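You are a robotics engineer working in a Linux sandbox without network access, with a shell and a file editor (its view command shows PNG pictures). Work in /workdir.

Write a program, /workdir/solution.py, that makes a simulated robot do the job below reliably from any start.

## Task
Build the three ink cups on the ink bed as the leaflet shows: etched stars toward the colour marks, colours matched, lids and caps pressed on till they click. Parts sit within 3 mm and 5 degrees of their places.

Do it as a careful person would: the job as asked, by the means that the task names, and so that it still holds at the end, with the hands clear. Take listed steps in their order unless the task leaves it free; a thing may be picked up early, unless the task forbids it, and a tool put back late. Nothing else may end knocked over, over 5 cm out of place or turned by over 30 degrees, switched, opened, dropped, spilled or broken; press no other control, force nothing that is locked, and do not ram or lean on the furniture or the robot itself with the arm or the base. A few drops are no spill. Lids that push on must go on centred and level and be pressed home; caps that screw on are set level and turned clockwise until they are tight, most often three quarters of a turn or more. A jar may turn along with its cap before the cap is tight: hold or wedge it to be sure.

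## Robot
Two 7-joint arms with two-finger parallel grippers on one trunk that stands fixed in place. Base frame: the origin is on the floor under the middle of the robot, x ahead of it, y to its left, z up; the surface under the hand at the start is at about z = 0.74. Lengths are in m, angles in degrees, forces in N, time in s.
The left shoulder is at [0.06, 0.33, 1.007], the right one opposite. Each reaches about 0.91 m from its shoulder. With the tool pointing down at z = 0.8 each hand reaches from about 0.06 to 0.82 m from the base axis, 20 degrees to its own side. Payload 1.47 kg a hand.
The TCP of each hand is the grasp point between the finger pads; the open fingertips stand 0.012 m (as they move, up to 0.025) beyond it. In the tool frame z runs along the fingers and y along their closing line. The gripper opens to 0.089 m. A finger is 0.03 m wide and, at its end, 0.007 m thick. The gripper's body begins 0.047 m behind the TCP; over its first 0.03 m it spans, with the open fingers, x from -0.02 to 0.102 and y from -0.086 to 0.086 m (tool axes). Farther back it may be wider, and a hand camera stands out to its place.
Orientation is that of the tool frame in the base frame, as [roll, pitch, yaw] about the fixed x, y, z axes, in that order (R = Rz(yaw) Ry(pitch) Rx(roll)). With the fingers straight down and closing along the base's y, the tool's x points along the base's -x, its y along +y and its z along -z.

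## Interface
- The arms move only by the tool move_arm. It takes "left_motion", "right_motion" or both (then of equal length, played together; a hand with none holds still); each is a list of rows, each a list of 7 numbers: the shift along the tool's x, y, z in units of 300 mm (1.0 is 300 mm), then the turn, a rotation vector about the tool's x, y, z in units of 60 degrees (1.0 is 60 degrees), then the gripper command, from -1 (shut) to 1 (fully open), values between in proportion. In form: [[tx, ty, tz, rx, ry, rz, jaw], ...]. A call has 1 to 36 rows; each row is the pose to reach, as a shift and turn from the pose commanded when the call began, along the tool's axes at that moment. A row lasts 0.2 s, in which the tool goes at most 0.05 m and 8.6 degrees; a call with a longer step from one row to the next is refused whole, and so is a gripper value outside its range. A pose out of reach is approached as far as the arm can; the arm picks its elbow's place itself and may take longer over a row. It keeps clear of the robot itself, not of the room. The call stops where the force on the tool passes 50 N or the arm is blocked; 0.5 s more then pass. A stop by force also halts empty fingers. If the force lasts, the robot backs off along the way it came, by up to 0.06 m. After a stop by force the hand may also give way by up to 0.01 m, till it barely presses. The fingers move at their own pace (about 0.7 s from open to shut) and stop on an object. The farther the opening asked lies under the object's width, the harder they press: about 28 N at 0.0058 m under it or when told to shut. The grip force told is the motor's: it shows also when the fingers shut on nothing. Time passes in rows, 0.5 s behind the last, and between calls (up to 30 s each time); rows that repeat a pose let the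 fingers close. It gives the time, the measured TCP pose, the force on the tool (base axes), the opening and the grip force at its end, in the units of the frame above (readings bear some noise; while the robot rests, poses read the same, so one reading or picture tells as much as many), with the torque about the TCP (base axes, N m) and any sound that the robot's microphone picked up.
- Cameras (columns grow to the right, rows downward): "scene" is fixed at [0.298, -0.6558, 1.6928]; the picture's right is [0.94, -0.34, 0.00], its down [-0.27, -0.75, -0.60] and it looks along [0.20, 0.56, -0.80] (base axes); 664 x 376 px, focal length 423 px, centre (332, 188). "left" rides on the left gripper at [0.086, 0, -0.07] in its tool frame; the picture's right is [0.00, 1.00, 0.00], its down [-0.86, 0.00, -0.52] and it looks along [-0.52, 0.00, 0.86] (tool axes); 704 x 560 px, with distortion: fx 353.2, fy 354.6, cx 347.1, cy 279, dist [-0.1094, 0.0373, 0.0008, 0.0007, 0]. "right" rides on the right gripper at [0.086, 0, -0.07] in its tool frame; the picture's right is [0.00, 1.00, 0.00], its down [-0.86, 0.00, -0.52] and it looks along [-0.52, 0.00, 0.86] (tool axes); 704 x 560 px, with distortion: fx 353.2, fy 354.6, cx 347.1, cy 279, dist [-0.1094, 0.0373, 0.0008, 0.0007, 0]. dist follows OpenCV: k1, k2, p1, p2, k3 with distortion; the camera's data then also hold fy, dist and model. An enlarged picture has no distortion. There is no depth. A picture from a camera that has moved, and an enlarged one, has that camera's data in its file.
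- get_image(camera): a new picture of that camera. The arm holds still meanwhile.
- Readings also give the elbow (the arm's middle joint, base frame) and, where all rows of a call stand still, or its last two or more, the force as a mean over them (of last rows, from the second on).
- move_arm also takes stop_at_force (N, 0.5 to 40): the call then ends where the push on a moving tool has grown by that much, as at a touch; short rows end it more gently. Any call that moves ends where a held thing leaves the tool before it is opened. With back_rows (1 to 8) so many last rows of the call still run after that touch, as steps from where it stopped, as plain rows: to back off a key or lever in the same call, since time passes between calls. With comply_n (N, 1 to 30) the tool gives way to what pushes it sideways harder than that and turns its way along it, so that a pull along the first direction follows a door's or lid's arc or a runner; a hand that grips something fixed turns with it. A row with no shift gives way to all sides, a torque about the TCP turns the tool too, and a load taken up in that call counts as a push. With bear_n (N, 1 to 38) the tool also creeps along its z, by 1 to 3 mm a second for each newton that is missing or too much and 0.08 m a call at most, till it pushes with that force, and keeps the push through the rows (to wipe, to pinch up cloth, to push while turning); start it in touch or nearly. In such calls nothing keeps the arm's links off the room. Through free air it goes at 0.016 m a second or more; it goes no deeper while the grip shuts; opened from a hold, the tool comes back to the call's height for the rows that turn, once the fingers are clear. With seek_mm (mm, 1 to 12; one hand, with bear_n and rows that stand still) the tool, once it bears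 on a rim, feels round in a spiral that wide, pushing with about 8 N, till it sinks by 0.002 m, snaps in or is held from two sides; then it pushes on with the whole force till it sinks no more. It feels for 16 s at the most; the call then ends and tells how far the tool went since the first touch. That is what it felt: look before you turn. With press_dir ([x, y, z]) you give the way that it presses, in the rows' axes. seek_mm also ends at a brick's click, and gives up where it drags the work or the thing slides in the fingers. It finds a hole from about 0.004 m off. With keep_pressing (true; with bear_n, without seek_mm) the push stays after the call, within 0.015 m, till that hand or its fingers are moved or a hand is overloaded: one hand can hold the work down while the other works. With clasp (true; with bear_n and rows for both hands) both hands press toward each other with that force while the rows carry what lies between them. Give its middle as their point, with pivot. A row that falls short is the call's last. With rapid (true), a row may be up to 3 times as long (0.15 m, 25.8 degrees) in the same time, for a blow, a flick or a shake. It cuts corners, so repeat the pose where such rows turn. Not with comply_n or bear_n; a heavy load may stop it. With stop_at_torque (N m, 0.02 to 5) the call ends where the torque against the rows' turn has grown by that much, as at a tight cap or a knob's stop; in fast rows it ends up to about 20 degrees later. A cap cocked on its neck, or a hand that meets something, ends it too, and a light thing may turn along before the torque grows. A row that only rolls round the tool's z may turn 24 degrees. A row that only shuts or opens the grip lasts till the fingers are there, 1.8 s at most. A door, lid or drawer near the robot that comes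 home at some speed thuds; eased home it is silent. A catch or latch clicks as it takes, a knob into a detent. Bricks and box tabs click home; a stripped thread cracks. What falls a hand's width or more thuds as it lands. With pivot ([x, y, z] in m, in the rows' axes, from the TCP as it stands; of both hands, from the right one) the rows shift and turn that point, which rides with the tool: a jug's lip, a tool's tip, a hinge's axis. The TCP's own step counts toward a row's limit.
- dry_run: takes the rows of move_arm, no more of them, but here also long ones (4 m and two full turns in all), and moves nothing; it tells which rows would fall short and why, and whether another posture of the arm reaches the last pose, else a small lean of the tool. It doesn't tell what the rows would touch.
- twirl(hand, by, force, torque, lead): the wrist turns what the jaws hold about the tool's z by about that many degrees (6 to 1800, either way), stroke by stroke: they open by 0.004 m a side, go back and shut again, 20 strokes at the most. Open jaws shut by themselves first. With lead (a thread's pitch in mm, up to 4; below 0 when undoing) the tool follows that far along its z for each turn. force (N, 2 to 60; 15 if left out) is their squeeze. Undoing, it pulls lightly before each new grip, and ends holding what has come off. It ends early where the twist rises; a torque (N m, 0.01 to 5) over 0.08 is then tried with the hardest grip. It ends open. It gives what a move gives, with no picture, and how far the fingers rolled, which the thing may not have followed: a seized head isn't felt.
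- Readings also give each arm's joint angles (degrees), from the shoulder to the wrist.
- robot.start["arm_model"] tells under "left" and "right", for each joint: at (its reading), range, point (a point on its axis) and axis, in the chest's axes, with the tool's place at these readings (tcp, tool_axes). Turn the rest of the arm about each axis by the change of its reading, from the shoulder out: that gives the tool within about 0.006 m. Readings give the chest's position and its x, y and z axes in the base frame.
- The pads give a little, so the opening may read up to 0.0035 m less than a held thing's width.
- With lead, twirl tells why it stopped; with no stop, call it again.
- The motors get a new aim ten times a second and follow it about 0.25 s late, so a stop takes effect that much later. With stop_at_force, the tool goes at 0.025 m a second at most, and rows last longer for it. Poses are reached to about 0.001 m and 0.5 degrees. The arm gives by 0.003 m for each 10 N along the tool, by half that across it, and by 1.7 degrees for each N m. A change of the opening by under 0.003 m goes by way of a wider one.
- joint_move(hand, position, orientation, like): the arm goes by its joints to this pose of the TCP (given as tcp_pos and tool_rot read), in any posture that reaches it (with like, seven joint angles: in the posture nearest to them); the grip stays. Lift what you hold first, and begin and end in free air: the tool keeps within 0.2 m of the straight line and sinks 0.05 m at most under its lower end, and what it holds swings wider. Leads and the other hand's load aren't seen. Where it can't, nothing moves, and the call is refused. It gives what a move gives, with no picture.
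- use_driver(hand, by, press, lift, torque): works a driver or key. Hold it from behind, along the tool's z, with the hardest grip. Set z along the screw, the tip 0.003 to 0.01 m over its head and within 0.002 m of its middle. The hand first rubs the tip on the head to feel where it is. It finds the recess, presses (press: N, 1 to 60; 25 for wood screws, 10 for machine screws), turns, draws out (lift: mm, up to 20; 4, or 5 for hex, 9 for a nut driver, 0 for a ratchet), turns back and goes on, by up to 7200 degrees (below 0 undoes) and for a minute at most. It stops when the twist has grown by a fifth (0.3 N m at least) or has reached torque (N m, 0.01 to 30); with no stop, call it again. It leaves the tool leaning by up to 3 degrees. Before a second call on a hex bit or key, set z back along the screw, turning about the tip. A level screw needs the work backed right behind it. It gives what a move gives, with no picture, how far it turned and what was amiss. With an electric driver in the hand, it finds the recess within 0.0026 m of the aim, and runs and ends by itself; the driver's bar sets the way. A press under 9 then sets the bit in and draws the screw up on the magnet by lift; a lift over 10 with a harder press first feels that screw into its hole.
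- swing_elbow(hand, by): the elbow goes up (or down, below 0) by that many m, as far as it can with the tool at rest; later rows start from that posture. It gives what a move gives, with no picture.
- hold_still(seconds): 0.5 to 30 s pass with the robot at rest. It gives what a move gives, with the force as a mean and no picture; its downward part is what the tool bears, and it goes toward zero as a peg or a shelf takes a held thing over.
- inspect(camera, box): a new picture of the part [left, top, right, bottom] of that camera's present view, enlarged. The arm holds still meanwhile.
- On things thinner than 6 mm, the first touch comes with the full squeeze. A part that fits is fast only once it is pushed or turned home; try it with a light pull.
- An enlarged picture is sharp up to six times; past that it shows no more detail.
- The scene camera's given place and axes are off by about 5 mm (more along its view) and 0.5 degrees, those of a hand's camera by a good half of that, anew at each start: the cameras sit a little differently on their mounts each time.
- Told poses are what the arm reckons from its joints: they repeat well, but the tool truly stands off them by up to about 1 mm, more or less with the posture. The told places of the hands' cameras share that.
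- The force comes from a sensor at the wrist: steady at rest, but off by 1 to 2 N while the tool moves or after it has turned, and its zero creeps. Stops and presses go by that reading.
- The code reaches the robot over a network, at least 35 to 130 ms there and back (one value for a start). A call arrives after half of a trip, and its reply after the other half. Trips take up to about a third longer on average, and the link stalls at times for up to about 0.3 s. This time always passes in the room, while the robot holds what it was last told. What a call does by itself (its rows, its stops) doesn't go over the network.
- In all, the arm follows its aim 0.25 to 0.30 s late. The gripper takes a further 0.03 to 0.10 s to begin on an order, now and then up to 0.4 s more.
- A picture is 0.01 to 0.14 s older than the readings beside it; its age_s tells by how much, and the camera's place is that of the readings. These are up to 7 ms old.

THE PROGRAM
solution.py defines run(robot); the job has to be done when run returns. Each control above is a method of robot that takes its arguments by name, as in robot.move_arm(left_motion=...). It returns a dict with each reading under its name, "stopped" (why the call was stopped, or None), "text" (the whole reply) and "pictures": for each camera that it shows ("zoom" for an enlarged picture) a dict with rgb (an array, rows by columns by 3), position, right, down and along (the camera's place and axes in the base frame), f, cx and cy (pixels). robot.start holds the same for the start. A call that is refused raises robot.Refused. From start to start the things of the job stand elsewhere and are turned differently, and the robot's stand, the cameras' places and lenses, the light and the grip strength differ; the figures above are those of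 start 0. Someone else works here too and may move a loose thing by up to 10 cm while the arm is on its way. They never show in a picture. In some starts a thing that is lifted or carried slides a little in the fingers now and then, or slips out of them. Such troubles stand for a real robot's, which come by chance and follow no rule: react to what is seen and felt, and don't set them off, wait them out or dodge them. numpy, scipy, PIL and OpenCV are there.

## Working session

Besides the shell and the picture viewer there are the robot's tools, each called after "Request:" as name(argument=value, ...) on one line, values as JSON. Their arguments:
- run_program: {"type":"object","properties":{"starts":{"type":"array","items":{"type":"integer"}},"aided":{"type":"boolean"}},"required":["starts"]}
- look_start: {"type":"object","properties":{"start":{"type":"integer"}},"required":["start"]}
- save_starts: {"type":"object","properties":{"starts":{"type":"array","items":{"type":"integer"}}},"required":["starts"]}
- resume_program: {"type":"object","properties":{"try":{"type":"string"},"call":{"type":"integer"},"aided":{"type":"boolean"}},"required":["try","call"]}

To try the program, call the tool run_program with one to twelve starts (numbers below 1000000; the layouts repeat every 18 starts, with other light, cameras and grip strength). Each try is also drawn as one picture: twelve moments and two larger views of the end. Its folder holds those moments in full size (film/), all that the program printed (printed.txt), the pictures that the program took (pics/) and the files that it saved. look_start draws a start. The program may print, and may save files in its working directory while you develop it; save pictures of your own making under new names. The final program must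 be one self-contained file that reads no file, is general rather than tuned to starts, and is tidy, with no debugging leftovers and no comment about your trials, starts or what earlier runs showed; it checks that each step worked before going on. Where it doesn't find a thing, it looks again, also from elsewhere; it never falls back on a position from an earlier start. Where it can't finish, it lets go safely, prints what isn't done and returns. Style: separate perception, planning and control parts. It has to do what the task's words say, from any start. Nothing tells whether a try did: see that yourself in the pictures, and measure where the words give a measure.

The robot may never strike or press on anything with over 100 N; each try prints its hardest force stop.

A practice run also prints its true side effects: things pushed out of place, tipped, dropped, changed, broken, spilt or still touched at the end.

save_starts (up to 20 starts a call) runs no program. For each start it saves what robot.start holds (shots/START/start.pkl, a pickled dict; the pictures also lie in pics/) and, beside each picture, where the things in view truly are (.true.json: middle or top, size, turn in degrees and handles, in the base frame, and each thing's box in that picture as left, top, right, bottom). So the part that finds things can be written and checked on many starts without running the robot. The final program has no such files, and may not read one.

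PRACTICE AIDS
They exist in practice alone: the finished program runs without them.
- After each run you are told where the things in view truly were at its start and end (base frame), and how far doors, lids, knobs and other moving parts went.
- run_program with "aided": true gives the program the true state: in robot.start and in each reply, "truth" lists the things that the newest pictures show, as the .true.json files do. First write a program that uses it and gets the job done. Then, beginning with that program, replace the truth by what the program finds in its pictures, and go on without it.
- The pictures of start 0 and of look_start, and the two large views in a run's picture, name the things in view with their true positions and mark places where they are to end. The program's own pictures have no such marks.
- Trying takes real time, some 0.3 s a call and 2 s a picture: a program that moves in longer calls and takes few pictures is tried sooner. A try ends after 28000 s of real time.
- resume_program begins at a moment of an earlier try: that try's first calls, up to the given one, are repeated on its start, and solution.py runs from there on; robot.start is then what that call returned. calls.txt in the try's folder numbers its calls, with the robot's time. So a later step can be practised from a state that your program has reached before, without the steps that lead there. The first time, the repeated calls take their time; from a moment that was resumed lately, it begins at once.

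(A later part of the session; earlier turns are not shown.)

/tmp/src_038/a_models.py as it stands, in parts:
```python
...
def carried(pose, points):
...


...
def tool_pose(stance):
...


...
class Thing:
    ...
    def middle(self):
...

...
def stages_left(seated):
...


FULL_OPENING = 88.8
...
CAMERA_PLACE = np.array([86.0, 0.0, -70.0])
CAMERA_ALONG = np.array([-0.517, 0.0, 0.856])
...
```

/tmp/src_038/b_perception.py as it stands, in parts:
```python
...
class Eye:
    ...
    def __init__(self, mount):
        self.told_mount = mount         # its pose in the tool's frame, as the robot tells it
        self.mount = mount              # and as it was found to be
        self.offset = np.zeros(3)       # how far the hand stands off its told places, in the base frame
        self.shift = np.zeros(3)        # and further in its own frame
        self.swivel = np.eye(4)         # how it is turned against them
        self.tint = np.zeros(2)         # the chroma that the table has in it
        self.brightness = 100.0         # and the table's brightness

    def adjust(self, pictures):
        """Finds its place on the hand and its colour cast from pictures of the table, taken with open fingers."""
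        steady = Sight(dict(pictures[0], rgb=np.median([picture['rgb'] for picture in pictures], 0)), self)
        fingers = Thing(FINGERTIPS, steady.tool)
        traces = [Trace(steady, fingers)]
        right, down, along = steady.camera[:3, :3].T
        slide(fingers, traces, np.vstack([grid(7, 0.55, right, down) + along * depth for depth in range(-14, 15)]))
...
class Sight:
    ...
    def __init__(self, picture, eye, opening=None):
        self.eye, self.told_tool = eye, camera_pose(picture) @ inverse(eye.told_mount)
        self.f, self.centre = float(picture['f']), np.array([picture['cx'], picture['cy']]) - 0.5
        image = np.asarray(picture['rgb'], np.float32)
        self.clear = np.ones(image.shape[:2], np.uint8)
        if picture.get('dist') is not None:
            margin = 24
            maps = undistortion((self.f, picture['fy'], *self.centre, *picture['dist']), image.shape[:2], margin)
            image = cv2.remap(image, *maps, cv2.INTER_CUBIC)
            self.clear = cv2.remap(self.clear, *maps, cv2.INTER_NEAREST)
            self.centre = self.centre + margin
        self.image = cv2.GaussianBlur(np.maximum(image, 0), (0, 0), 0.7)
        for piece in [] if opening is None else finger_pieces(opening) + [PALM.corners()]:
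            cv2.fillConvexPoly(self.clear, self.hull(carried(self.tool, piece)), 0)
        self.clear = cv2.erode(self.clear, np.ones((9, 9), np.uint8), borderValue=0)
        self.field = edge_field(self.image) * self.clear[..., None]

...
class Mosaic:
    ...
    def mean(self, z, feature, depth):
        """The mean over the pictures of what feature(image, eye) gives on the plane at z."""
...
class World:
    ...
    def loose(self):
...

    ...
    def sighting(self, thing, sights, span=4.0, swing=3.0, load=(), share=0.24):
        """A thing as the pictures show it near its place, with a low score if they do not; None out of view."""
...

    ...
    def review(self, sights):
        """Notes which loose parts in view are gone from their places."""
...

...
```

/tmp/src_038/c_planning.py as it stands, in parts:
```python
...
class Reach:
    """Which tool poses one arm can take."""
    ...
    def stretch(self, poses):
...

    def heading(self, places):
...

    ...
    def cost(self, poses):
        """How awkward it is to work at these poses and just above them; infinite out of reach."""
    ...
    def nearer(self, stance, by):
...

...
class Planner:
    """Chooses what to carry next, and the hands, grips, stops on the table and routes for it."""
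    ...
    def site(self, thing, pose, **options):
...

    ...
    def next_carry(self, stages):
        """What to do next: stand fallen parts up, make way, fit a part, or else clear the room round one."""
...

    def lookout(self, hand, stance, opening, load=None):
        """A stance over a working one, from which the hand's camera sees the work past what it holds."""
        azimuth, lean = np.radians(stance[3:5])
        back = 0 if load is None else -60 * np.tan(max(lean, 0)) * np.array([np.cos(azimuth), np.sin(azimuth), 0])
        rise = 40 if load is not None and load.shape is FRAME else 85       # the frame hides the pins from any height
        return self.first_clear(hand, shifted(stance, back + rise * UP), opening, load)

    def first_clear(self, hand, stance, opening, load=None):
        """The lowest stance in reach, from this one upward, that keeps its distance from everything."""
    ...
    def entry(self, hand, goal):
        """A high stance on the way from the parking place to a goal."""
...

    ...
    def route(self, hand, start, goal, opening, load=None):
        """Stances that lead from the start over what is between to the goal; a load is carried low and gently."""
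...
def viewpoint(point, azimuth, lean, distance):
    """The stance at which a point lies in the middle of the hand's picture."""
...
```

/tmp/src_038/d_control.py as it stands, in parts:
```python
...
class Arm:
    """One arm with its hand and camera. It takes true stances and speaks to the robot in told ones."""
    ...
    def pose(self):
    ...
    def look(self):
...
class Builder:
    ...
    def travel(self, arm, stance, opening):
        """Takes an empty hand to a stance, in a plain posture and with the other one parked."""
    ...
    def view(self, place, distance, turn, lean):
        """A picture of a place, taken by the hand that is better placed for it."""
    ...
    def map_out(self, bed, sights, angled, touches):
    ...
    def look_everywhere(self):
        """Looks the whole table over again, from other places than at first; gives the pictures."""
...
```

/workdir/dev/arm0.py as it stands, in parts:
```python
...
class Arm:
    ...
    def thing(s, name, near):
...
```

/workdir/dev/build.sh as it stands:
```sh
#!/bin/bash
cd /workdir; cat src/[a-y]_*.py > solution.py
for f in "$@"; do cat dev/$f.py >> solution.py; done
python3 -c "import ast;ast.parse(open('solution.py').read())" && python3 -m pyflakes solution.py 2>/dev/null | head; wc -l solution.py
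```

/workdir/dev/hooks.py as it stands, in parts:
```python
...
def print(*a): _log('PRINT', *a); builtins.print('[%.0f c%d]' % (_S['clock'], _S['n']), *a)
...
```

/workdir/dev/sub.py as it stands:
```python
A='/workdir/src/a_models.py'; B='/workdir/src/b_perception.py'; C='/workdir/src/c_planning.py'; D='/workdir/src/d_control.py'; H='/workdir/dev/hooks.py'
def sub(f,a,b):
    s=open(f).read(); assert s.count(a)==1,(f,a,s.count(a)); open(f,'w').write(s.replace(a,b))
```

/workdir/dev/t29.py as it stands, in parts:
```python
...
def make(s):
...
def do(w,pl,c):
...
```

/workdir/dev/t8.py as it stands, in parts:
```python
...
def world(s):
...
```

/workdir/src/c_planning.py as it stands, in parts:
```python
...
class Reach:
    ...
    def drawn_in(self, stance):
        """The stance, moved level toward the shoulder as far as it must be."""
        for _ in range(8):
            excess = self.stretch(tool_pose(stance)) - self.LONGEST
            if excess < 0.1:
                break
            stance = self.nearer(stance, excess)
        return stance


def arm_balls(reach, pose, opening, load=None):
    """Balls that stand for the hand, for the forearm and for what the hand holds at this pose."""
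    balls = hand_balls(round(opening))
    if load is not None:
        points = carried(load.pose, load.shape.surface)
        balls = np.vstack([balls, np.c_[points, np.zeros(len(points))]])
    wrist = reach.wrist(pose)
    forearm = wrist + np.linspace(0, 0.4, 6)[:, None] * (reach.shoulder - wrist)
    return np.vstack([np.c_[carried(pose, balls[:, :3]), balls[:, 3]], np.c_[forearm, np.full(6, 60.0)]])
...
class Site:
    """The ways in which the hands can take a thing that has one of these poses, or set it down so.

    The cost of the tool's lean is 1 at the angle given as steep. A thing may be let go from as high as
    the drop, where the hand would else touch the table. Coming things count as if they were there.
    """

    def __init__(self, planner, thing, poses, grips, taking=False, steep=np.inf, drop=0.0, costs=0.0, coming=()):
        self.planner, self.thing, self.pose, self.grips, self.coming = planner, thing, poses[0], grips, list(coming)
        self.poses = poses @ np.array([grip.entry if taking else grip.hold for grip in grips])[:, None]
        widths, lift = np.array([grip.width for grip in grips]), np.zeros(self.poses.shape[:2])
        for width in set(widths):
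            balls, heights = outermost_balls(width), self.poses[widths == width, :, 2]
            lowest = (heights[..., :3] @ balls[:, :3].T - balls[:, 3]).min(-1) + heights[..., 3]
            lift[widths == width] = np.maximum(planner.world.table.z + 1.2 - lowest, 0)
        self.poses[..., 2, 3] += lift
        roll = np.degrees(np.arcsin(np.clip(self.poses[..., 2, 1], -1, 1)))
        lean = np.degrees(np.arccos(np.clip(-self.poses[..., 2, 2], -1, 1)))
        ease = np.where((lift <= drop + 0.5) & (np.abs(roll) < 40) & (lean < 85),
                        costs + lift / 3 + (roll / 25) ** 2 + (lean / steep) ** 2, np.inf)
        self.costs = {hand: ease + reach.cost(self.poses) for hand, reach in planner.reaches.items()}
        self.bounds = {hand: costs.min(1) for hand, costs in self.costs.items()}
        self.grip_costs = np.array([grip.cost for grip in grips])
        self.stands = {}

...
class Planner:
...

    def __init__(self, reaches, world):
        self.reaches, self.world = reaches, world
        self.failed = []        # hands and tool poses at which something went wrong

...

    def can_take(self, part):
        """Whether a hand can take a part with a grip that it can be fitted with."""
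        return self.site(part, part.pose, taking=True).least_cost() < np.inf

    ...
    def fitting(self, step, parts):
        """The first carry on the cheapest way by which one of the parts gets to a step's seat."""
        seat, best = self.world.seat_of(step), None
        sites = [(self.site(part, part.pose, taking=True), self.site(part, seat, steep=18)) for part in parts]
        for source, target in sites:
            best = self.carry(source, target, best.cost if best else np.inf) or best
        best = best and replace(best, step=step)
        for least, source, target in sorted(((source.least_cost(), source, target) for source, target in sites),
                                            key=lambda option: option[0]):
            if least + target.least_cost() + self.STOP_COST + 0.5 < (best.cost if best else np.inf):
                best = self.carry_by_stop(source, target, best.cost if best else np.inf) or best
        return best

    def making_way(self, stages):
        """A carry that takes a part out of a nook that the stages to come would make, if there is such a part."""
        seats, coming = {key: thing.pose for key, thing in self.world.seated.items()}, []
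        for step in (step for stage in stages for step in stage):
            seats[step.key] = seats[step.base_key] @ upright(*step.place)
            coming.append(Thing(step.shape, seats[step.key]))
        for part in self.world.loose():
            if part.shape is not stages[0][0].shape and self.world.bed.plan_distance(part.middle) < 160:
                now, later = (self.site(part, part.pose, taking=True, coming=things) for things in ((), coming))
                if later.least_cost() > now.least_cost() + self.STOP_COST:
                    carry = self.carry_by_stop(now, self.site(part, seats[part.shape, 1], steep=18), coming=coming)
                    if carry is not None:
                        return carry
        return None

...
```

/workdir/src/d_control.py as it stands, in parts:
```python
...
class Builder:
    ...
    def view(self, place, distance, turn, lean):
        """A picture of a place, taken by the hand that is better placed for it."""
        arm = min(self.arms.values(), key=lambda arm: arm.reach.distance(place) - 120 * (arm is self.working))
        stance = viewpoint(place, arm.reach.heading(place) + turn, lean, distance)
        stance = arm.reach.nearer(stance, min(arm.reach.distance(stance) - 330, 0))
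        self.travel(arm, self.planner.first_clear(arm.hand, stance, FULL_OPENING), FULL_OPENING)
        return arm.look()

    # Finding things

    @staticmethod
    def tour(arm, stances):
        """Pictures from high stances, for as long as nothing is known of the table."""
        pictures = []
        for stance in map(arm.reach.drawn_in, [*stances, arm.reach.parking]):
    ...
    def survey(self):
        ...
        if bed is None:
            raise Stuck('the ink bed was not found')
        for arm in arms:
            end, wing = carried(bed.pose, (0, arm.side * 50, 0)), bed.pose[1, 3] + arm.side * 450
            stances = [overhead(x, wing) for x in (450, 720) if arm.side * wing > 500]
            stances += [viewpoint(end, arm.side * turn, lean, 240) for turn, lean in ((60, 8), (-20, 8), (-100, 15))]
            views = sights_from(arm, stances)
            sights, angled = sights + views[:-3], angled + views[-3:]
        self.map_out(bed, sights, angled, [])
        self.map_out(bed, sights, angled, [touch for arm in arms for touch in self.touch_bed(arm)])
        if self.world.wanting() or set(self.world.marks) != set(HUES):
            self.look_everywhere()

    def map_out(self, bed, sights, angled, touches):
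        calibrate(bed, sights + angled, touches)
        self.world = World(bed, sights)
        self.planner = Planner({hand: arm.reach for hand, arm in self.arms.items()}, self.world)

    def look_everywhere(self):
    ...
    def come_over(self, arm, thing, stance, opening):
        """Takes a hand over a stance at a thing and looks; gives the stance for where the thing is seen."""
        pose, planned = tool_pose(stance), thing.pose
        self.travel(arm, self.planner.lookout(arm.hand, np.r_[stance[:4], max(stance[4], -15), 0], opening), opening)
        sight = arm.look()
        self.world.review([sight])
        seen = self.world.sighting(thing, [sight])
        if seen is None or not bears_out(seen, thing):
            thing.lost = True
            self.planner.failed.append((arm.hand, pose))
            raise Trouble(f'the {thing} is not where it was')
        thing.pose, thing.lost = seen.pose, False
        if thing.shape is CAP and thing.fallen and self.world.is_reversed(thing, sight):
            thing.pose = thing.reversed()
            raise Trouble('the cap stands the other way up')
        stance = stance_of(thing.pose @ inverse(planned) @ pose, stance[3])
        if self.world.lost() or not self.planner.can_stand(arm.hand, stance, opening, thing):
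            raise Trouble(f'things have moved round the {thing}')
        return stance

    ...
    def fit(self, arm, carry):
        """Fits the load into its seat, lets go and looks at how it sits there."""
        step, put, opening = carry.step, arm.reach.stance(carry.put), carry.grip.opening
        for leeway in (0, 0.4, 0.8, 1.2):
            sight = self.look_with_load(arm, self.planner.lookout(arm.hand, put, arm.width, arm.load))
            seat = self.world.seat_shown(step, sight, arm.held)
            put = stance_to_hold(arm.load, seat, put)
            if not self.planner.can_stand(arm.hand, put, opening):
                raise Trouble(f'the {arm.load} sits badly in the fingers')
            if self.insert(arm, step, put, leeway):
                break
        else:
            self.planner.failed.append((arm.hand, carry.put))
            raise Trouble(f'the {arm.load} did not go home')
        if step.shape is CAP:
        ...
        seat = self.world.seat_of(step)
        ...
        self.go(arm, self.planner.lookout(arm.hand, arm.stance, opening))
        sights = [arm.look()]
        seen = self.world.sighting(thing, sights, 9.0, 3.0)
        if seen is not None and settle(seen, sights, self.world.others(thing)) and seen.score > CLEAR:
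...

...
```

```bash
cd /workdir/dev; cat > e61.py <<'E'
from sub import *
sub(B,'''        self.brightness = 100.0         # and the table's brightness

''','''        self.brightness = 100.0         # and the table's brightness

    @property
    def is_blind(self):
        """Whether its pictures are too dark or too bright to go by."""
        return not 25 < self.brightness < 210

''')
sub(B,'''        self.clear = np.ones(image.shape[:2], np.uint8)
''','''        self.clear = np.full(image.shape[:2], not eye.is_blind, np.uint8)
''')
sub(C,'''            stance = self.nearer(stance, excess)
        return stance
''','''            stance = self.nearer(stance, excess)
        return stance

    def outlook(self, place, distance, turn, lean):
        """A stance from which the hand's camera sees a place; a far one is seen more aslant than was asked."""
        near, far = np.array([turn, lean, distance]), np.array([turn / 5, 80, 450])
        for turn, lean, distance in np.linspace(near, far, 11):
            stance = viewpoint(place, self.heading(place) + turn, lean, distance)
            if self.stretch(tool_pose(stance)) < self.LONGEST + distance / 3:
                break
        return self.nearer(stance, min(self.distance(stance) - 330, 0))
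''')
sub(C,'''    the drop, where the hand would else touch the table. Coming things count as if they were there.
    """

    def __init__(self, planner, thing, poses, grips, taking=False, steep=np.inf, drop=0.0, costs=0.0, coming=()):
''','''    the drop, where the hand would else touch the table. Coming things count as if they were there.
    Groping is the cost of working there with a hand whose camera is blind.
    """

    def __init__(self, planner, thing, poses, grips, taking=False, steep=np.inf, drop=0.0, costs=0.0, coming=(),
                 groping=4.0):
''')
sub(C,'''        self.costs = {hand: ease + reach.cost(self.poses) for hand, reach in planner.reaches.items()}
''','''        self.costs = {hand: ease + reach.cost(self.poses) + groping * (hand in planner.blind)
                      for hand, reach in planner.reaches.items()}
''')
sub(C,'''    def __init__(self, reaches, world):
        self.reaches, self.world = reaches, world
''','''    def __init__(self, reaches, world, blind=()):
        self.reaches, self.world = reaches, world
        self.blind = blind      # hands whose cameras show nothing
''')
sub(C,'''    def can_take(self, part):''','''    def seat_site(self, part, seat):
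        return self.site(part, seat, steep=18, groping=25.0)

    def can_take(self, part):''')
sub(C,'self.site(part, seat, steep=18)) for','self.seat_site(part, seat)) for')
sub(C,'self.site(part, seats[part.shape, 1], steep=18)','self.seat_site(part, seats[part.shape, 1])')
sub(D,'''        arm = min(self.arms.values(), key=lambda arm: arm.reach.distance(place) - 120 * (arm is self.working))
        stance = viewpoint(place, arm.reach.heading(place) + turn, lean, distance)
        stance = arm.reach.nearer(stance, min(arm.reach.distance(stance) - 330, 0))
''','''        arm = min((arm for arm in self.arms.values() if not arm.eye.is_blind),
                  key=lambda arm: arm.reach.distance(place) - 120 * (arm is self.working))
        stance = arm.reach.outlook(place, distance, turn, lean)
''')
sub(D,'''        return arm.look()

    # Finding things
''','''        return arm.look()

    def look_for(self, arm, thing):
        """A picture of the thing under an empty hand; if its camera is blind, the other hand comes and takes it."""
        return self.view(thing.middle, 220, 0, 10) if arm.eye.is_blind else arm.look()

    # Finding things
''')
sub(D,'''        self.map_out(bed, sights, angled, [])
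''','''        self.map_out(bed, sights, angled, [])
        if self.planner.blind:
            sights += self.look_everywhere()
            self.map_out(bed, sights, angled, [])
''')
sub(D,'''        self.planner = Planner({hand: arm.reach for hand, arm in self.arms.items()}, self.world)
''','''        blind = [hand for hand, arm in self.arms.items() if arm.eye.is_blind]
        self.planner = Planner({hand: arm.reach for hand, arm in self.arms.items()}, self.world, blind)
''')
sub(D,'''        self.travel(arm, self.planner.lookout(arm.hand, np.r_[stance[:4], max(stance[4], -15), 0], opening), opening)
        sight = arm.look()
        self.world.review([sight])
''','''        lookout = self.planner.lookout(arm.hand, np.r_[stance[:4], max(stance[4], -15), 0], opening)
        if arm.eye.is_blind:
            sight = self.look_for(arm, thing)
            self.travel(arm, lookout, opening)
        else:
            self.travel(arm, lookout, opening)
            sight = arm.look()
        self.world.review([sight])
''')
sub(D,'''        sights = [arm.look()]
        seen = self.world.sighting(thing, sights, 9.0, 3.0)''','''        sights = [self.look_for(arm, thing)]
        seen = self.world.sighting(thing, sights, 9.0, 3.0)''')
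E
PYTHONPATH=. python3 e61.py; sed -n '/    def sighting/,/    def is_reversed/p' ../src/b_perception.py; sed -n '/    def shows/,/    def is_open_to/p' ../src/b_perception.py; cat t29.py; head -12 t32.py
```

```text
    def sighting(self, thing, sights, span=4.0, swing=3.0, load=(), share=0.24):
        """A thing as the pictures show it near its place, with a low score if they do not; None out of view."""
        seen, rise = replace(thing), 0.3 if thing.built else 1.0
        return seen if locate(seen, sights, self.others(thing) + list(load), span, swing, share, rise) else None

    def seat_shown(self, step, sight, part):
        """A step's seat in one picture: as all that is built shows it, and then as its base does close by."""
        seat, base = Thing(step.shape, self.seat_of(step)), self.seated[step.base_key]
        hiding = self.others(part) + [part]
        traces = {thing: Trace(sight, thing, hiding).rebase(inverse(seat.pose) @ thing.pose)
                  for thing in self.seated.values()}
        whole, near = [trace for trace in traces.values() if len(trace.edges)], traces[base]
        if whole:
            slide(seat, whole, grid(3, 0.5))
            refine(seat, whole, seat.pose, (2, 2, 0.001, 0.001, 0.001, 0.3), (1.0, 0.6, 0.4))
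        close = np.linalg.norm(near.edges[:, :2], axis=1) < step.shape.radius + 25
        if close.sum() > 15:
            near.edges = near.edges[close]
            slide(seat, [near], grid(1.5, 0.5), reluctance=5.0)
            refine(seat, [near], seat.pose, (1, 1, 0.001, 0.001, 0.001, 0.001 if step.shape.is_round else 0.3),
                   (0.6, 0.4, 0.4))
        return seat.pose

    def drift(self, thing, sight, load):
        """How far a built thing stands aside of its place on the bed, as far as one picture shows both."""
        bed, seen = (self.sighting(one, [sight], 3.0, 0.5, [load], share=0.08) for one in (self.bed, thing))
        if bed is None or seen is None or min(bed.score, seen.score) < CLEAR:
            return np.zeros(3)
        return (seen.pose - bed.pose @ inverse(self.bed.pose) @ thing.pose)[:3, 3] * [1, 1, 0]

    def review(self, sights):
        """Notes which loose parts in view are gone from their places."""
        for thing in self.loose():
            if not thing.lost and thing not in self.stayed:
                seen = self.sighting(thing, sights, share=0.62)
                thing.lost = seen is not None and not bears_out(seen, thing)

    def is_reversed(self, cap, sight):
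    def shows(self, points):
        """Which points lie in the picture and are not hidden by the hand."""
        return sampled(self.clear, self.project(points)[0][None], cv2.INTER_NEAREST)[0] > 0

    def is_open_to(self, points, others):
from lib import *
import t8
from multiprocessing import Pool
np.set_printoptions(suppress=True,precision=0,linewidth=200)
def make(s):
    table,things=t8.world(s); w=World.__new__(World); w.table=Table(table.z,table.outline)
    w.things=[Thing(SH[t.shape.name],t.pose,t.colour) for t in things]; w.bed=w.things[0]; w.bed.built=True
    w.marks=['red','blue','yellow']; w.seated={(BED,None):w.bed}; w.stayed=set()
    return w,Planner({'left':Reach(np.array([60,330,1007.])),'right':Reach(np.array([60,-330,1007.]))},w)
def do(w,pl,c):
    r=pl.reaches[c.hand]; a=r.stance(c.pick); b=r.stance(c.put); w.things.remove(c.thing); load=replace(c.thing,pose=inverse(c.grip.hold))
    t0=time.time(); goal=pl.lookout(c.hand,b,c.grip.width,load) if c.step else pl.first_clear(c.hand,b,c.grip.width,load)
    route=pl.route(c.hand,a,goal,c.grip.width,load); dt=time.time()-t0
    txt='%s%s%d'%(c.thing.shape.name[:2],c.hand[0].upper(),round(a[4]))+('' if c.step else '>%d'%round(b[4]))+('(%.0f)'%c.cost if c.cost>15 else '')
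    if route is None: txt+='NOROUTE'
    else:
        z=np.array([q[2] for q in route])-a[2]; txt+='/%d:%d'%(len(route),np.median(z))+('[r%.0fs]'%dt if dt>2 else '')
    t=c.goal; w.things.append(t)
    if c.step: w.add_to_work(t,c.step)
    else: t.pose=t.at_rest(w.table.z)
    return txt,t
def sim(s):
    w,pl=make(s); out=[]
    while stages_left(w.seated) and len(out)<40:
        t0=time.time(); c=pl.next_carry(stages_left(w.seated)); dt=time.time()-t0
        if c is None: out.append('FAIL'); break
        out.append(do(w,pl,c)[0]+('[%.0fs]'%dt if dt>4 else ''))
    return '%d (%d) '%(s,len(out))+' '.join(out)
if __name__=='__main__':
    for s in Pool(2).imap(sim,map(int,sys.argv[1:])): print(s,flush=True)
# t32.py run first last : redo a near search on logged pictures
from lib import *
np.set_printoptions(suppress=True,precision=1,linewidth=200)
def world_at(run,n):
    s,load,things,d=P(run,n); w=World.__new__(World); w.table=Table(*d['table']); w.things=things; w.bed=things[0]; w.stayed=set(); w.marks=['red','blue','yellow']
    w.seated={(BED,None):w.bed}
    for stage in STAGES:
        for st in stage:
            if st.base_key in w.seated:
                for t in things:
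                    if t.built and t.shape is st.shape and gap(t.pose,w.seat_of(st))<5: w.seated[st.key]=t
    return w,d
```

```bash
cd /workdir/dev; cat > e62.py <<'E'
from sub import *
sub(D,'''    def look_for(self, arm, thing):
        """A picture of the thing under an empty hand; if its camera is blind, the other hand comes and takes it."""
        return self.view(thing.middle, 220, 0, 10) if arm.eye.is_blind else arm.look()
''','''    def borrowed_look(self, arm, thing):
        """For a hand whose camera is blind, a picture of a thing that the other hand takes; else None."""
        return self.view(thing.middle, 220, 0, 10) if arm.eye.is_blind else None
''')
sub(D,'''        lookout = self.planner.lookout(arm.hand, np.r_[stance[:4], max(stance[4], -15), 0], opening)
        if arm.eye.is_blind:
            sight = self.look_for(arm, thing)
            self.travel(arm, lookout, opening)
        else:
            self.travel(arm, lookout, opening)
            sight = arm.look()
''','''        sight = self.borrowed_look(arm, thing)
        self.travel(arm, self.planner.lookout(arm.hand, np.r_[stance[:4], max(stance[4], -15), 0], opening), opening)
        sight = sight or arm.look()
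''')
sub(D,'[self.look_for(arm, thing)]','[self.borrowed_look(arm, thing) or arm.look()]')
E
PYTHONPATH=. python3 e62.py; cat > t55.py <<'E'
from t29 import *
def sim2(a):
    s,blind=a; w,pl=make(s); pl.blind=[blind]; out=[]
    while stages_left(w.seated) and len(out)<50:
        t0=time.time(); c=pl.next_carry(stages_left(w.seated)); dt=time.time()-t0
        if c is None: out.append('FAIL'); break
        r=pl.reaches[c.hand]; do(w,pl,c)
        out.append(('*' if c.hand==blind else '')+c.thing.shape.name[:2]+('%d'%round(r.stance(c.put)[4]) if c.step else '>'))
    return '%d %s (%d) '%(s,blind[0],len(out))+' '.join(out)
if __name__=='__main__':
    r=Reach(np.array([60,330,1007.]))
    for by in (100,0,-200):
        print([round(r.outlook(np.array([x,by+y,740.]),340,0,25)[4]) for x, y in ((450, 500), (650, 500), (850, 400), (850, 130), (650, 170), (450, 170),(450, -500), (650, -500), (850, -400), (850, -130), (650, -170), (450, -170))])
    for d in (500,700,800,870,950,1100): print(d,[round(r.outlook(np.array([60+d,330,750.]),dd,t,10)[4]) for t,dd in ((0,250),(80,250),(130,210),(40,210))])
    for s in Pool(2).imap(sim2,[(s,b) for s in (8,15,3,1,14,4) for b in ('left','right')]): print(s,flush=True)
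E
OMP_NUM_THREADS=1 timeout 560 python3 t55.py
```

```text
[25, 25, 25, 25, 25, 25, 25, 30, 36, 25, 25, 25]
[25, 25, 25, 25, 25, 25, 25, 42, 47, 25, 25, 25]
[25, 25, 25, 25, 25, 25, 47, 58, 64, 42, 25, 25]
500 [10, 10, 10, 10]
700 [10, 10, 10, 10]
800 [10, 17, 45, 10]
870 [24, 31, 52, 24]
950 [31, 45, 59, 38]
1100 [52, 59, 73, 59]
8 l (25) pl0 *pl> pl0 *pl> pl0 fr0 ri0 ri0 *ri> ri0 *ba> ba0 *ba> ba0 *ba> ba0 co0 co0 co0 li0 li0 li0 ca10 ca0 ca10
8 r (26) pl28 pl10 pl0 fr30 ri28 ri10 ri0 ba28 ba10 ba10 co10 *co> co10 *co> co28 *li> li10 *li> li10 *li> li28 ca10 *ca> ca10 *ca> ca28
15 l (24) pl0 pl10 pl0 fr10 ri0 ri> ri0 *ri> ri0 *ba> ba0 *ba> ba0 ba> ba0 co0 co0 co0 li20 li0 li0 ca0 ca0 ca0
15 r (29) *pl0 pl28 pl10 fr40 ri50 ri35 *ri> ri10 ba50 ba28 ba10 *co> co20 *co> co28 *co> co42 *li> li20 *li> li28 *li> li50 *ca> ca20 *ca> ca28 *ca> ca42
3 l (28) *pl> pl0 *pl> pl10 *pl> pl28 fr20 ri> ri0 *ri> ri10 *ri> ri28 *ba> ba10 *ba> ba10 *ba> ba28 co28 co10 co10 li28 li20 li10 ca28 ca10 ca10
3 r (25) pl0 pl0 pl0 fr10 ri0 ri0 ri> ri0 ba10 ba0 ba10 co10 co20 *co> co0 li0 li> li0 li0 *ca> ca0 *ca> ca0 *ca> ca0
1 l (28) pl0 *pl> pl10 *pl> pl20 fr> fr30 *ri> ri10 *ri> ri10 *ri> ri20 *ba> ba10 *ba> ba10 *ba> ba20 co20 co10 co10 li20 li10 li10 ca20 ca10 ca10
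1 r (27) pl20 pl10 pl> pl0 fr> fr30 ri20 ri10 ri10 ba28 ba10 ba20 co10 *co> co10 *co> co20 *li> li10 *li> li10 *li> li20 ca28 ca42 *ca> ca20
14 l (26) pl0 *pl> pl0 *pl> pl10 fr10 ri0 *ri> ri0 *ri> ri10 *ba> ba0 *ba> ba0 *ba> ba10 co10 co0 co0 li10 li0 li0 ca10 ca10 ca20
14 r (26) pl10 pl0 pl0 fr10 ri10 ri0 ri10 ba10 ba10 ba20 co0 *co> co10 *co> co10 *li> li0 *li> li10 li35 *ca> ca0 *ca> ca10 *ca> ca10
4 l (25) *pl> pl0 *pl> pl0 *pl> pl0 fr0 ri0 ri28 *ri> ri0 *ba> ba0 *ba> ba0 ba0 co0 co0 co0 li0 li0 li0 ca10 ca0 ca0
4 r (27) pl28 pl10 pl0 fr30 ri28 ri10 ri20 ba28 ba20 ba10 co> co10 *co> co10 *co> co42 *li> li10 li10 *li> li28 *ca> ca10 *ca> ca10 *ca> ca28
```

```bash
cd /workdir/dev; cat > blind.py <<'E'


_picture = Arm.picture
def _blown(arm):
    p = _picture(arm); st = arm.robot.start
    natural = np.median(st['pictures']['left']['rgb']) > 220
    hand = 'left' if st['pictures']['left']['rgb'].mean() < st['pictures']['right']['rgb'].mean() - 14 else 'right'
    if not natural and arm.hand == hand: p = dict(p, rgb=np.clip(p['rgb'] * 3.0, 0, 255).astype(np.uint8))
    return p
Arm.picture = _blown
E
./build.sh hooks blind; python3 - <<'E'
import cv2,glob
for s in (15,3,1,8,14,4,7,12,13,16,17,0,2,5,6,9,10,11):
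    a,b=[cv2.imread(glob.glob(f'/workdir/shots/{s}/pics/*{h}.png')[0]).mean() for h in ('left','right')]; print(s,'left' if a<b-14 else 'right',end='; ')
E
```

```text
2478 solution.py
15 left; 3 right; 1 right; 8 right; 14 right; 4 right; 7 left; 12 left; 13 right; 16 right; 17 right; 0 right; 2 right; 5 right; 6 right; 9 right; 10 right; 11 right; 
```

Request:
run_program(starts=[134,33,21,127,4], aided=true)

```text
start 134: the program ran to its end; ended at 78 s after 47 calls; force stops 0; side effects: none; picture: runs/047_start134/film.png
truly, at the start (base frame, m): etched plate middle [0.656, 0.4, 0.745], turned -76.0 degrees; etched plate middle [0.561, 0.24, 0.745], turned 75.0 degrees; etched plate middle [0.491, 0.15, 0.745], turned -95.0 degrees; cup frame middle [0.783, -0.183, 0.75], turned -83.0 degrees; doctor ring middle [0.38, 0.111, 0.746], turned 173.0 degrees; doctor ring middle [0.489, 0.03, 0.746], turned 164.0 degrees; doctor ring middle [0.45, 0.427, 0.746], turned 112.0 degrees; cup barrel middle [0.443, 0.338, 0.761], turned -38.0 degrees; cup barrel middle [0.793, 0.327, 0.761], turned 25.0 degrees; cup barrel middle [0.79, 0.221, 0.761], turned 172.0 degrees; magnet core middle [0.366, -0.387, 0.767], turned -14.0 degrees; magnet core middle [0.551, -0.056, 0.767], turned -51.0 degrees; magnet core middle [0.539, -0.482, 0.767], turned 47.0 degrees; cup lid middle [0.659, -0.445, 0.755], turned 136.0 degrees; cup lid middle [0.562, -0.363, 0.755], turned 112.0 degrees; cup lid middle [0.399, -0.251, 0.755], turned 112.0 degrees
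truly, at the end (base frame, m): etched plate middle [0.656, 0.4, 0.745], turned -76.0 degrees; etched plate middle [0.561, 0.24, 0.745], turned 75.0 degrees; etched plate middle [0.491, 0.15, 0.745], turned -95.0 degrees; cup frame middle [0.783, -0.183, 0.75], turned -83.0 degrees; doctor ring middle [0.38, 0.111, 0.746], turned 173.0 degrees; doctor ring middle [0.489, 0.03, 0.746], turned 164.0 degrees; doctor ring middle [0.45, 0.427, 0.746], turned 112.0 degrees; cup barrel middle [0.443, 0.338, 0.761], turned -38.0 degrees; cup barrel middle [0.793, 0.327, 0.761], turned 25.0 degrees; cup barrel middle [0.79, 0.221, 0.761], turned 172.0 degrees; magnet core middle [0.366, -0.387, 0.767], turned -14.0 degrees; magnet core middle [0.551, -0.056, 0.767], turned -51.0 degrees; magnet core middle [0.539, -0.482, 0.767], turned 47.0 degrees; cup lid middle [0.659, -0.445, 0.755], turned 136.0 degrees; cup lid middle [0.562, -0.363, 0.755], turned 112.0 degrees; cup lid middle [0.399, -0.251, 0.755], turned 112.0 degrees
[78 c47] Stopped: there is no clear route.
[78 c47] Not done: the plate of the left cup, the plate of the middle cup, the plate of the right cup, the frame, the ring of the left cup, the ring of the middle cup, the ring of the right cup, the barrel of the left cup, the barrel of the middle cup, the barrel of the right cup, the core of the left cup, the core of the middle cup, the core of the right cup, the lid of the left cup, the lid of the middle cup, the lid of the right cup, the cap of the left cup, the cap of the middle cup, the cap of the right cup.

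start 33: the program ran to its end; ended at 97 s after 60 calls; force stops 0; side effects: none; picture: runs/047_start33/film.png
truly, at the start (base frame, m): etched plate middle [0.47, 0.139, 0.745], turned 170.0 degrees; etched plate middle [0.636, 0.085, 0.745], turned -26.0 degrees; etched plate middle [0.491, -0.053, 0.745], turned -9.0 degrees; cup frame middle [0.78, -0.106, 0.75], turned -99.0 degrees; doctor ring middle [0.535, -0.281, 0.746], turned -170.0 degrees; doctor ring middle [0.879, 0.188, 0.746], turned 167.0 degrees; doctor ring middle [0.771, 0.132, 0.746], turned -3.0 degrees; cup barrel middle [0.638, 0.304, 0.761], turned -90.0 degrees; cup barrel middle [0.736, 0.359, 0.761], turned -49.0 degrees; cup barrel middle [0.744, 0.221, 0.761], turned 24.0 degrees; magnet core middle [0.627, -0.542, 0.767], turned 40.0 degrees; magnet core middle [0.418, -0.317, 0.767], turned -57.0 degrees; magnet core middle [0.505, -0.387, 0.767], turned 1.0 degrees; cup lid middle [0.816, -0.42, 0.755], turned -50.0 degrees; cup lid middle [0.558, -0.727, 0.755], turned 117.0 degrees; cup lid middle [0.414, -0.443, 0.755], turned -168.0 degrees
truly, at the end (base frame, m): etched plate middle [0.47, 0.139, 0.745], turned 170.0 degrees; etched plate middle [0.636, 0.085, 0.745], turned -26.0 degrees; etched plate middle [0.491, -0.053, 0.745], turned -9.0 degrees; cup frame middle [0.78, -0.106, 0.75], turned -99.0 degrees; doctor ring middle [0.535, -0.281, 0.746], turned -170.0 degrees; doctor ring middle [0.879, 0.188, 0.746], turned 167.0 degrees; doctor ring middle [0.771, 0.132, 0.746], turned -3.0 degrees; cup barrel middle [0.638, 0.304, 0.761], turned -90.0 degrees; cup barrel middle [0.736, 0.359, 0.761], turned -49.0 degrees; cup barrel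 middle [0.744, 0.221, 0.761], turned 24.0 degrees; magnet core middle [0.627, -0.542, 0.767], turned 40.0 degrees; magnet core middle [0.418, -0.317, 0.767], turned -57.0 degrees; magnet core middle [0.505, -0.387, 0.767], turned 1.0 degrees; cup lid middle [0.816, -0.42, 0.755], turned -50.0 degrees; cup lid middle [0.558, -0.727, 0.755], turned 117.0 degrees; cup lid middle [0.414, -0.443, 0.755], turned -168.0 degrees
[93 c59] Stopped: there is no clear route.
[97 c60] Not done: the plate of the left cup, the plate of the middle cup, the plate of the right cup, the frame, the ring of the left cup, the ring of the middle cup, the ring of the right cup, the barrel of the left cup, the barrel of the middle cup, the barrel of the right cup, the core of the left cup, the core of the middle cup, the core of the right cup, the lid of the left cup, the lid of the middle cup, the lid of the right cup, the cap of the left cup, the cap of the middle cup, the cap of the right cup.

start 21: the program ran to its end; ended at 76 s after 47 calls; force stops 0; side effects: none; picture: runs/047_start21/film.png
truly, at the start (base frame, m): etched plate middle [0.577, 0.529, 0.745], turned 124.0 degrees; etched plate middle [0.481, 0.379, 0.745], turned 67.0 degrees; etched plate middle [0.407, 0.172, 0.745], turned -169.0 degrees; cup frame middle [0.798, 0.103, 0.75], turned -90.0 degrees; doctor ring middle [0.538, 0.197, 0.746], turned 20.0 degrees; doctor ring middle [0.633, 0.385, 0.746], turned 7.0 degrees; doctor ring middle [0.9, 0.456, 0.746], turned 166.0 degrees; cup barrel middle [0.726, 0.575, 0.761], turned 57.0 degrees; cup barrel middle [0.733, 0.378, 0.761], turned -117.0 degrees; cup barrel middle [0.813, 0.315, 0.761], turned -10.0 degrees; magnet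 core middle [0.632, -0.126, 0.767], turned 119.0 degrees; magnet core middle [0.709, -0.124, 0.767], turned -154.0 degrees; magnet core middle [0.737, -0.295, 0.767], turned 8.0 degrees; cup lid middle [0.526, -0.087, 0.755], turned 12.0 degrees; cup lid middle [0.791, -0.113, 0.755], turned 88.0 degrees; cup lid middle [0.521, -0.179, 0.755], turned -21.0 degrees
truly, at the end (base frame, m): etched plate middle [0.577, 0.529, 0.745], turned 124.0 degrees; etched plate middle [0.481, 0.379, 0.745], turned 67.0 degrees; etched plate middle [0.407, 0.172, 0.745], turned -169.0 degrees; cup frame middle [0.798, 0.103, 0.75], turned -90.0 degrees; doctor ring middle [0.538, 0.197, 0.746], turned 20.0 degrees; doctor ring middle [0.633, 0.385, 0.746], turned 7.0 degrees; doctor ring middle [0.9, 0.456, 0.746], turned 166.0 degrees; cup barrel middle [0.726, 0.575, 0.761], turned 57.0 degrees; cup barrel middle [0.733, 0.378, 0.761], turned -117.0 degrees; cup barrel middle [0.813, 0.315, 0.761], turned -10.0 degrees; magnet core middle [0.632, -0.126, 0.767], turned 119.0 degrees; magnet core middle [0.709, -0.124, 0.767], turned -154.0 degrees; magnet core middle [0.737, -0.295, 0.767], turned 8.0 degrees; cup lid middle [0.526, -0.087, 0.755], turned 12.0 degrees; cup lid middle [0.791, -0.113, 0.755], turned 88.0 degrees; cup lid middle [0.521, -0.179, 0.755], turned -21.0 degrees
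[76 c47] Stopped: there is no clear route.
[76 c47] Not done: the plate of the left cup, the plate of the middle cup, the plate of the right cup, the frame, the ring of the left cup, the ring of the middle cup, the ring of the right cup, the barrel of the left cup, the barrel of the middle cup, the barrel of the right cup, the core of the left cup, the core of the middle cup, the core of the right cup, the lid of the left cup, the lid of the middle cup, the lid of the right cup, the cap of the left cup, the cap of the middle cup, the cap of the right cup.

start 127: the program ran to its end; ended at 72 s after 43 calls; force stops 0; side effects: none; picture: runs/047_start127/film.png
truly, at the start (base frame, m): etched plate middle [0.417, 0.17, 0.745], turned -126.0 degrees; etched plate middle [0.832, 0.488, 0.745], turned -20.0 degrees; etched plate middle [0.553, 0.031, 0.745], turned -75.0 degrees; cup frame middle [0.833, -0.076, 0.75], turned 72.0 degrees; doctor ring middle [0.688, 0.488, 0.746], turned -35.0 degrees; doctor ring middle [0.741, 0.231, 0.746], turned -78.0 degrees; doctor ring middle [0.539, 0.429, 0.746], turned 174.0 degrees; cup barrel middle [0.833, 0.285, 0.761], turned -124.0 degrees; cup barrel middle [0.744, 0.308, 0.761], turned 20.0 degrees; cup barrel middle [0.853, 0.175, 0.761], turned 9.0 degrees; magnet core middle [0.688, -0.414, 0.767], turned 80.0 degrees; magnet core middle [0.561, -0.065, 0.767], turned -28.0 degrees; magnet core middle [0.471, -0.179, 0.767], turned -64.0 degrees; cup lid middle [0.525, -0.265, 0.755], turned -165.0 degrees; cup lid middle [0.677, -0.288, 0.755], turned 141.0 degrees; cup lid middle [0.689, -0.507, 0.755], turned -105.0 degrees
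truly, at the end (base frame, m): etched plate middle [0.417, 0.17, 0.745], turned -126.0 degrees; etched plate middle [0.832, 0.488, 0.745], turned -20.0 degrees; etched plate middle [0.553, 0.031, 0.745], turned -75.0 degrees; cup frame middle [0.833, -0.076, 0.75], turned 72.0 degrees; doctor ring middle [0.688, 0.488, 0.746], turned -35.0 degrees; doctor ring middle [0.741, 0.231, 0.746], turned -78.0 degrees; doctor ring middle [0.539, 0.429, 0.746], turned 174.0 degrees; cup barrel middle [0.833, 0.285, 0.761], turned -124.0 degrees; cup barrel middle [0.744, 0.308, 0.761], turned 20.0 degrees; cup barrel middle [0.853, 0.175, 0.761], turned 9.0 degrees; magnet core middle [0.688, -0.414, 0.767], turned 80.0 degrees; magnet core middle [0.561, -0.065, 0.767], turned -28.0 degrees; magnet core middle [0.471, -0.179, 0.767], turned -64.0 degrees; cup lid middle [0.525, -0.265, 0.755], turned -165.0 degrees; cup lid middle [0.677, -0.288, 0.755], turned 141.0 degrees; cup lid middle [0.689, -0.507, 0.755], turned -105.0 degrees
[72 c43] Stopped: there is no clear route.
[72 c43] Not done: the plate of the left cup, the plate of the middle cup, the plate of the right cup, the frame, the ring of the left cup, the ring of the middle cup, the ring of the right cup, the barrel of the left cup, the barrel of the middle cup, the barrel of the right cup, the core of the left cup, the core of the middle cup, the core of the right cup, the lid of the left cup, the lid of the middle cup, the lid of the right cup, the cap of the left cup, the cap of the middle cup, the cap of the right cup.

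start 4: the program ran to its end; ended at 91 s after 60 calls; force stops 0; side effects: none; picture: runs/047_start4/film.png
truly, at the start (base frame, m): etched plate middle [0.604, 0.379, 0.745], turned -84.0 degrees; etched plate middle [0.369, 0.308, 0.745], turned -79.0 degrees; etched plate middle [0.386, 0.15, 0.745], turned -66.0 degrees; cup frame middle [0.785, -0.166, 0.75], turned -86.0 degrees; doctor ring middle [0.594, 0.124, 0.746], turned 6.0 degrees; doctor ring middle [0.608, 0.261, 0.746], turned -150.0 degrees; doctor ring middle [0.842, 0.286, 0.746], turned -180.0 degrees; cup barrel middle [0.522, -0.053, 0.761], turned 174.0 degrees; cup barrel middle [0.829, 0.424, 0.761], turned 156.0 degrees; cup barrel middle [0.861, 0.155, 0.761], turned -149.0 degrees; magnet core middle [0.559, -0.227, 0.767], turned -8.0 degrees; magnet core middle [0.456, -0.342, 0.767], turned -10.0 degrees; magnet core middle [0.429, -0.557, 0.767], turned -112.0 degrees; cup lid middle [0.551, -0.393, 0.755], turned -86.0 degrees; cup lid middle [0.478, -0.138, 0.755], turned -91.0 degrees; cup lid middle [0.727, -0.471, 0.755], turned 166.0 degrees
truly, at the end (base frame, m): etched plate middle [0.604, 0.379, 0.745], turned -84.0 degrees; etched plate middle [0.369, 0.308, 0.745], turned -79.0 degrees; etched plate middle [0.386, 0.15, 0.745], turned -66.0 degrees; cup frame middle [0.785, -0.166, 0.75], turned -86.0 degrees; doctor ring middle [0.594, 0.124, 0.746], turned 6.0 degrees; doctor ring middle [0.608, 0.261, 0.746], turned -150.0 degrees; doctor ring middle [0.842, 0.286, 0.746], turned -180.0 degrees; cup barrel middle [0.522, -0.053, 0.761], turned 174.0 degrees; cup barrel middle [0.829, 0.424, 0.761], turned 156.0 degrees; cup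 barrel middle [0.861, 0.155, 0.761], turned -149.0 degrees; magnet core middle [0.559, -0.227, 0.767], turned -8.0 degrees; magnet core middle [0.456, -0.342, 0.767], turned -10.0 degrees; magnet core middle [0.429, -0.557, 0.767], turned -112.0 degrees; cup lid middle [0.551, -0.393, 0.755], turned -86.0 degrees; cup lid middle [0.478, -0.138, 0.755], turned -91.0 degrees; cup lid middle [0.727, -0.471, 0.755], turned 166.0 degrees
[88 c59] Stopped: there is no clear route.
[91 c60] Not done: the plate of the left cup, the plate of the middle cup, the plate of the right cup, the frame, the ring of the left cup, the ring of the middle cup, the ring of the right cup, the barrel of the left cup, the barrel of the middle cup, the barrel of the right cup, the core of the left cup, the core of the middle cup, the core of the right cup, the lid of the left cup, the lid of the middle cup, the lid of the right cup, the cap of the left cup, the cap of the middle cup, the cap of the right cup.
```

```bash
cd /workdir/dev; grep -n "PARKED_HAND" ../src/a_models.py; sed -n '/    def spare_room/,/    def free_spots/p' ../src/c_planning.py; ./lg.sh 047_start134 44 48 200
cat > e63.py <<'E'
from sub import *
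sub(C,'''
    def outlook(self, place, distance, turn, lean):
        """A stance from which the hand's camera sees a place; a far one is seen more aslant than was asked."""
        near, far = np.array([turn, lean, distance]), np.array([turn / 5, 80, 450])
        for turn, lean, distance in np.linspace(near, far, 11):
            stance = viewpoint(place, self.heading(place) + turn, lean, distance)
            if self.stretch(tool_pose(stance)) < self.LONGEST + distance / 3:
                break
        return self.nearer(stance, min(self.distance(stance) - 330, 0))
''','')
sub(C,'''    def lookout(self, hand, stance, opening, load=None):''','''    def outlook(self, hand, place, distance, turn, lean):
        """A stance from which a hand's camera sees a place; one that it cannot get over is seen more aslant."""
        def intrusion():
            return self.ELBOW_ROOM - np.linalg.norm((stance - parking)[:2])

        reach, parking = self.reaches[hand], next(other.parking for key, other in self.reaches.items() if key != hand)
        for turn, lean, distance in np.linspace((turn, lean, distance), (turn / 5, 80, 450), 11):
            stance = viewpoint(place, reach.heading(place) + turn, lean, distance)
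            if reach.stretch(tool_pose(stance)) < reach.LONGEST + distance / 3 and intrusion() < 0:
                break
        while intrusion() > 0:
            stance = reach.nearer(stance, 20)
        return self.first_clear(hand, reach.nearer(stance, min(reach.distance(stance) - 330, 0)), FULL_OPENING)

    def lookout(self, hand, stance, opening, load=None):''')
sub(D,'''        stance = arm.reach.outlook(place, distance, turn, lean)
        self.travel(arm, self.planner.first_clear(arm.hand, stance, FULL_OPENING), FULL_OPENING)
''','''        self.travel(arm, self.planner.outlook(arm.hand, place, distance, turn, lean), FULL_OPENING)
''')
E
PYTHONPATH=. python3 e63.py; cat > t56.py <<'E'
from t29 import *
def chk(a):
    s,hand=a; w,pl=make(s); r=pl.reaches[hand]; bad=[]; st=r.parking; info=[]
    V=[(np.array([x,w.bed.pose[1,3]+side*y,740.]),340,0,25) for side in (1,-1) for x,y in ((450, 500), (650, 500), (850, 400), (850, 130), (650, 170), (450, 170))]
    V+=[(t.middle,d,tu,10) for t in w.loose() if t.middle[1]*r.shoulder[1]<0 for tu,d in ((0,220),(80,250),(-80,250),(130,210),(-130,210))]
    for p,d,tu,le in V:
        g=pl.outlook(hand,p,d,tu,le); ok=pl.route(hand,st,g,FULL_OPENING) is not None and pl.route(hand,pl.entry(hand,g),g,FULL_OPENING) is not None and pl.route(hand,g,r.parking,FULL_OPENING) is not None
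        T=tool_pose(g); cam=carried(T,CAMERA_PLACE); v=p-cam; off=np.degrees(np.arccos(v@(T[:3,:3]@CAMERA_ALONG)/np.linalg.norm(v)))
        info.append((off,np.linalg.norm(v),np.degrees(np.arccos(-v[2]/np.linalg.norm(v))),g[2]))
        if not ok: bad.append((p[:2].round().tolist(),tu,g.round().tolist()))
        else: st=g
    return s,hand,len(V),len(bad),bad[:2],np.max(info,0)
if __name__=='__main__':
    for s in Pool(2).imap(chk,[(s,b) for s in (8,15,3,1) for b in ('left','right')]): print(s,flush=True)
E
OMP_NUM_THREADS=1 timeout 560 python3 t56.py
```

```text
483:PARKED_HAND = turned_shape('hand', [Tube(0, 130, (-50, 300))], [(130, 0)], [(130, 0)], [(0, 0)], [])
    def spare_room(self, hand, stance, opening, load=None):
        """How much farther from everything the hand and its load are than they must be on their way."""
        balls = arm_balls(self.reaches[hand], tool_pose(stance), opening, load)
        berth = 18 if load is None else 11 + load.shape.radius / 10
        return clearances(balls, self.obstacles(hand), self.world.table).min() - berth

    def free_spots(self, thing, apart=25):
67.5 c44 SWING r True [ 652.2 -151.7 896.7 100. 15. 0. ] dev [-0.1 0.4 -0.1 -0. 0. 0.2] [14 30 2 90 -1 52 -3] dt2.7 
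67.5 c45 picture 20
70.0 c46 SWING r True [ 350. -429. 1000. 0. 10. 0.] dev [-0.5 -0.6 -0.4 -0. 0.2 -0.1] [ -4 34 20 86 4 62 -89] dt2.5 
70.0 c46 stock {'plate': 3, 'frame': 1, 'ring': 3, 'barrel': 3, 'core': 3, 'lid': 3, 'cap': 3, 'leaflet': 1} []
78.3 c47 SWING r True [ 352.8 216.6 1153.1 61.8 25. 0. ] dev [ 0.6 -0.3 -0.1 -0.2 -0.1 0. ] [-21 -43 -1 150 4 63 -23] dt8.3 
78.3 c47 PRINT Stopped: there is no clear route.
78.3 c47 PRINT Not done: the plate of the left cup, the plate of the middle cup, the plate of the right cup, the frame, the ring of the left cup, the ring of the middle cup, the ring of the right cup,
78.3 c47 END
(8, 'left', 62, 1, [([784.0, -184.0], 130, [550.0, -129.0, 1148.0, 32.0, 52.0, 0.0])], array([  nan,  686.,   64., 1148.]))
(8, 'right', 57, 2, [([794.0, 327.0], -80, [581.0, 235.0, 1149.0, 0.0, 52.0, 0.0]), ([791.0, 220.0], -130, [553.0, 185.0, 1161.0, -20.0, 59.0, 0.0])], array([  nan,  577.,   59., 1161.]))
(15, 'left', 72, 1, [([816.0, -421.0], 80, [566.0, -288.0, 1165.0, -10.0, 59.0, 0.0])], array([  nan,  785.,   68., 1165.]))
(15, 'right', 47, 1, [([745.0, 220.0], -130, [518.0, 154.0, 1156.0, -29.0, 52.0, 0.0])], array([  nan,  578.,   59., 1156.]))
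(3, 'left', 57, 1, [([737.0, -295.0], 80, [557.0, -211.0, 1145.0, 5.0, 45.0, 0.0])], array([  nan,  577.,   59., 1145.]))
(3, 'right', 62, 3, [([901.0, 455.0], -80, [612.0, 302.0, 1143.0, 14.0, 66.0, 0.0]), ([901.0, 455.0], -130, [569.0, 312.0, 1161.0, 7.0, 73.0, 0.0])], array([  nan,  731.,   66., 1161.]))
(1, 'left', 62, 1, [([718.0, -216.0], 130, [512.0, -168.0, 1143.0, 28.0, 52.0, 0.0])], array([  nan,  713.,   65., 1143.]))
(1, 'right', 57, 4, [([742.0, 230.0], -130, [518.0, 164.0, 1142.0, -28.0, 52.0, 0.0]), ([746.0, 307.0], -80, [556.0, 212.0, 1145.0, -5.0, 45.0, 0.0])], array([  nan,  696.,   65., 1159.]))/workdir/dev/t56.py:8: RuntimeWarning: invalid value encountered in arccos
  T=tool_pose(g); cam=carried(T,CAMERA_PLACE); v=p-cam; off=np.degrees(np.arccos(v@(T[:3,:3]@CAMERA_ALONG)/np.linalg.norm(v)))
/workdir/dev/t56.py:8: RuntimeWarning: invalid value encountered in arccos
  T=tool_pose(g); cam=carried(T,CAMERA_PLACE); v=p-cam; off=np.degrees(np.arccos(v@(T[:3,:3]@CAMERA_ALONG)/np.linalg.norm(v)))
```

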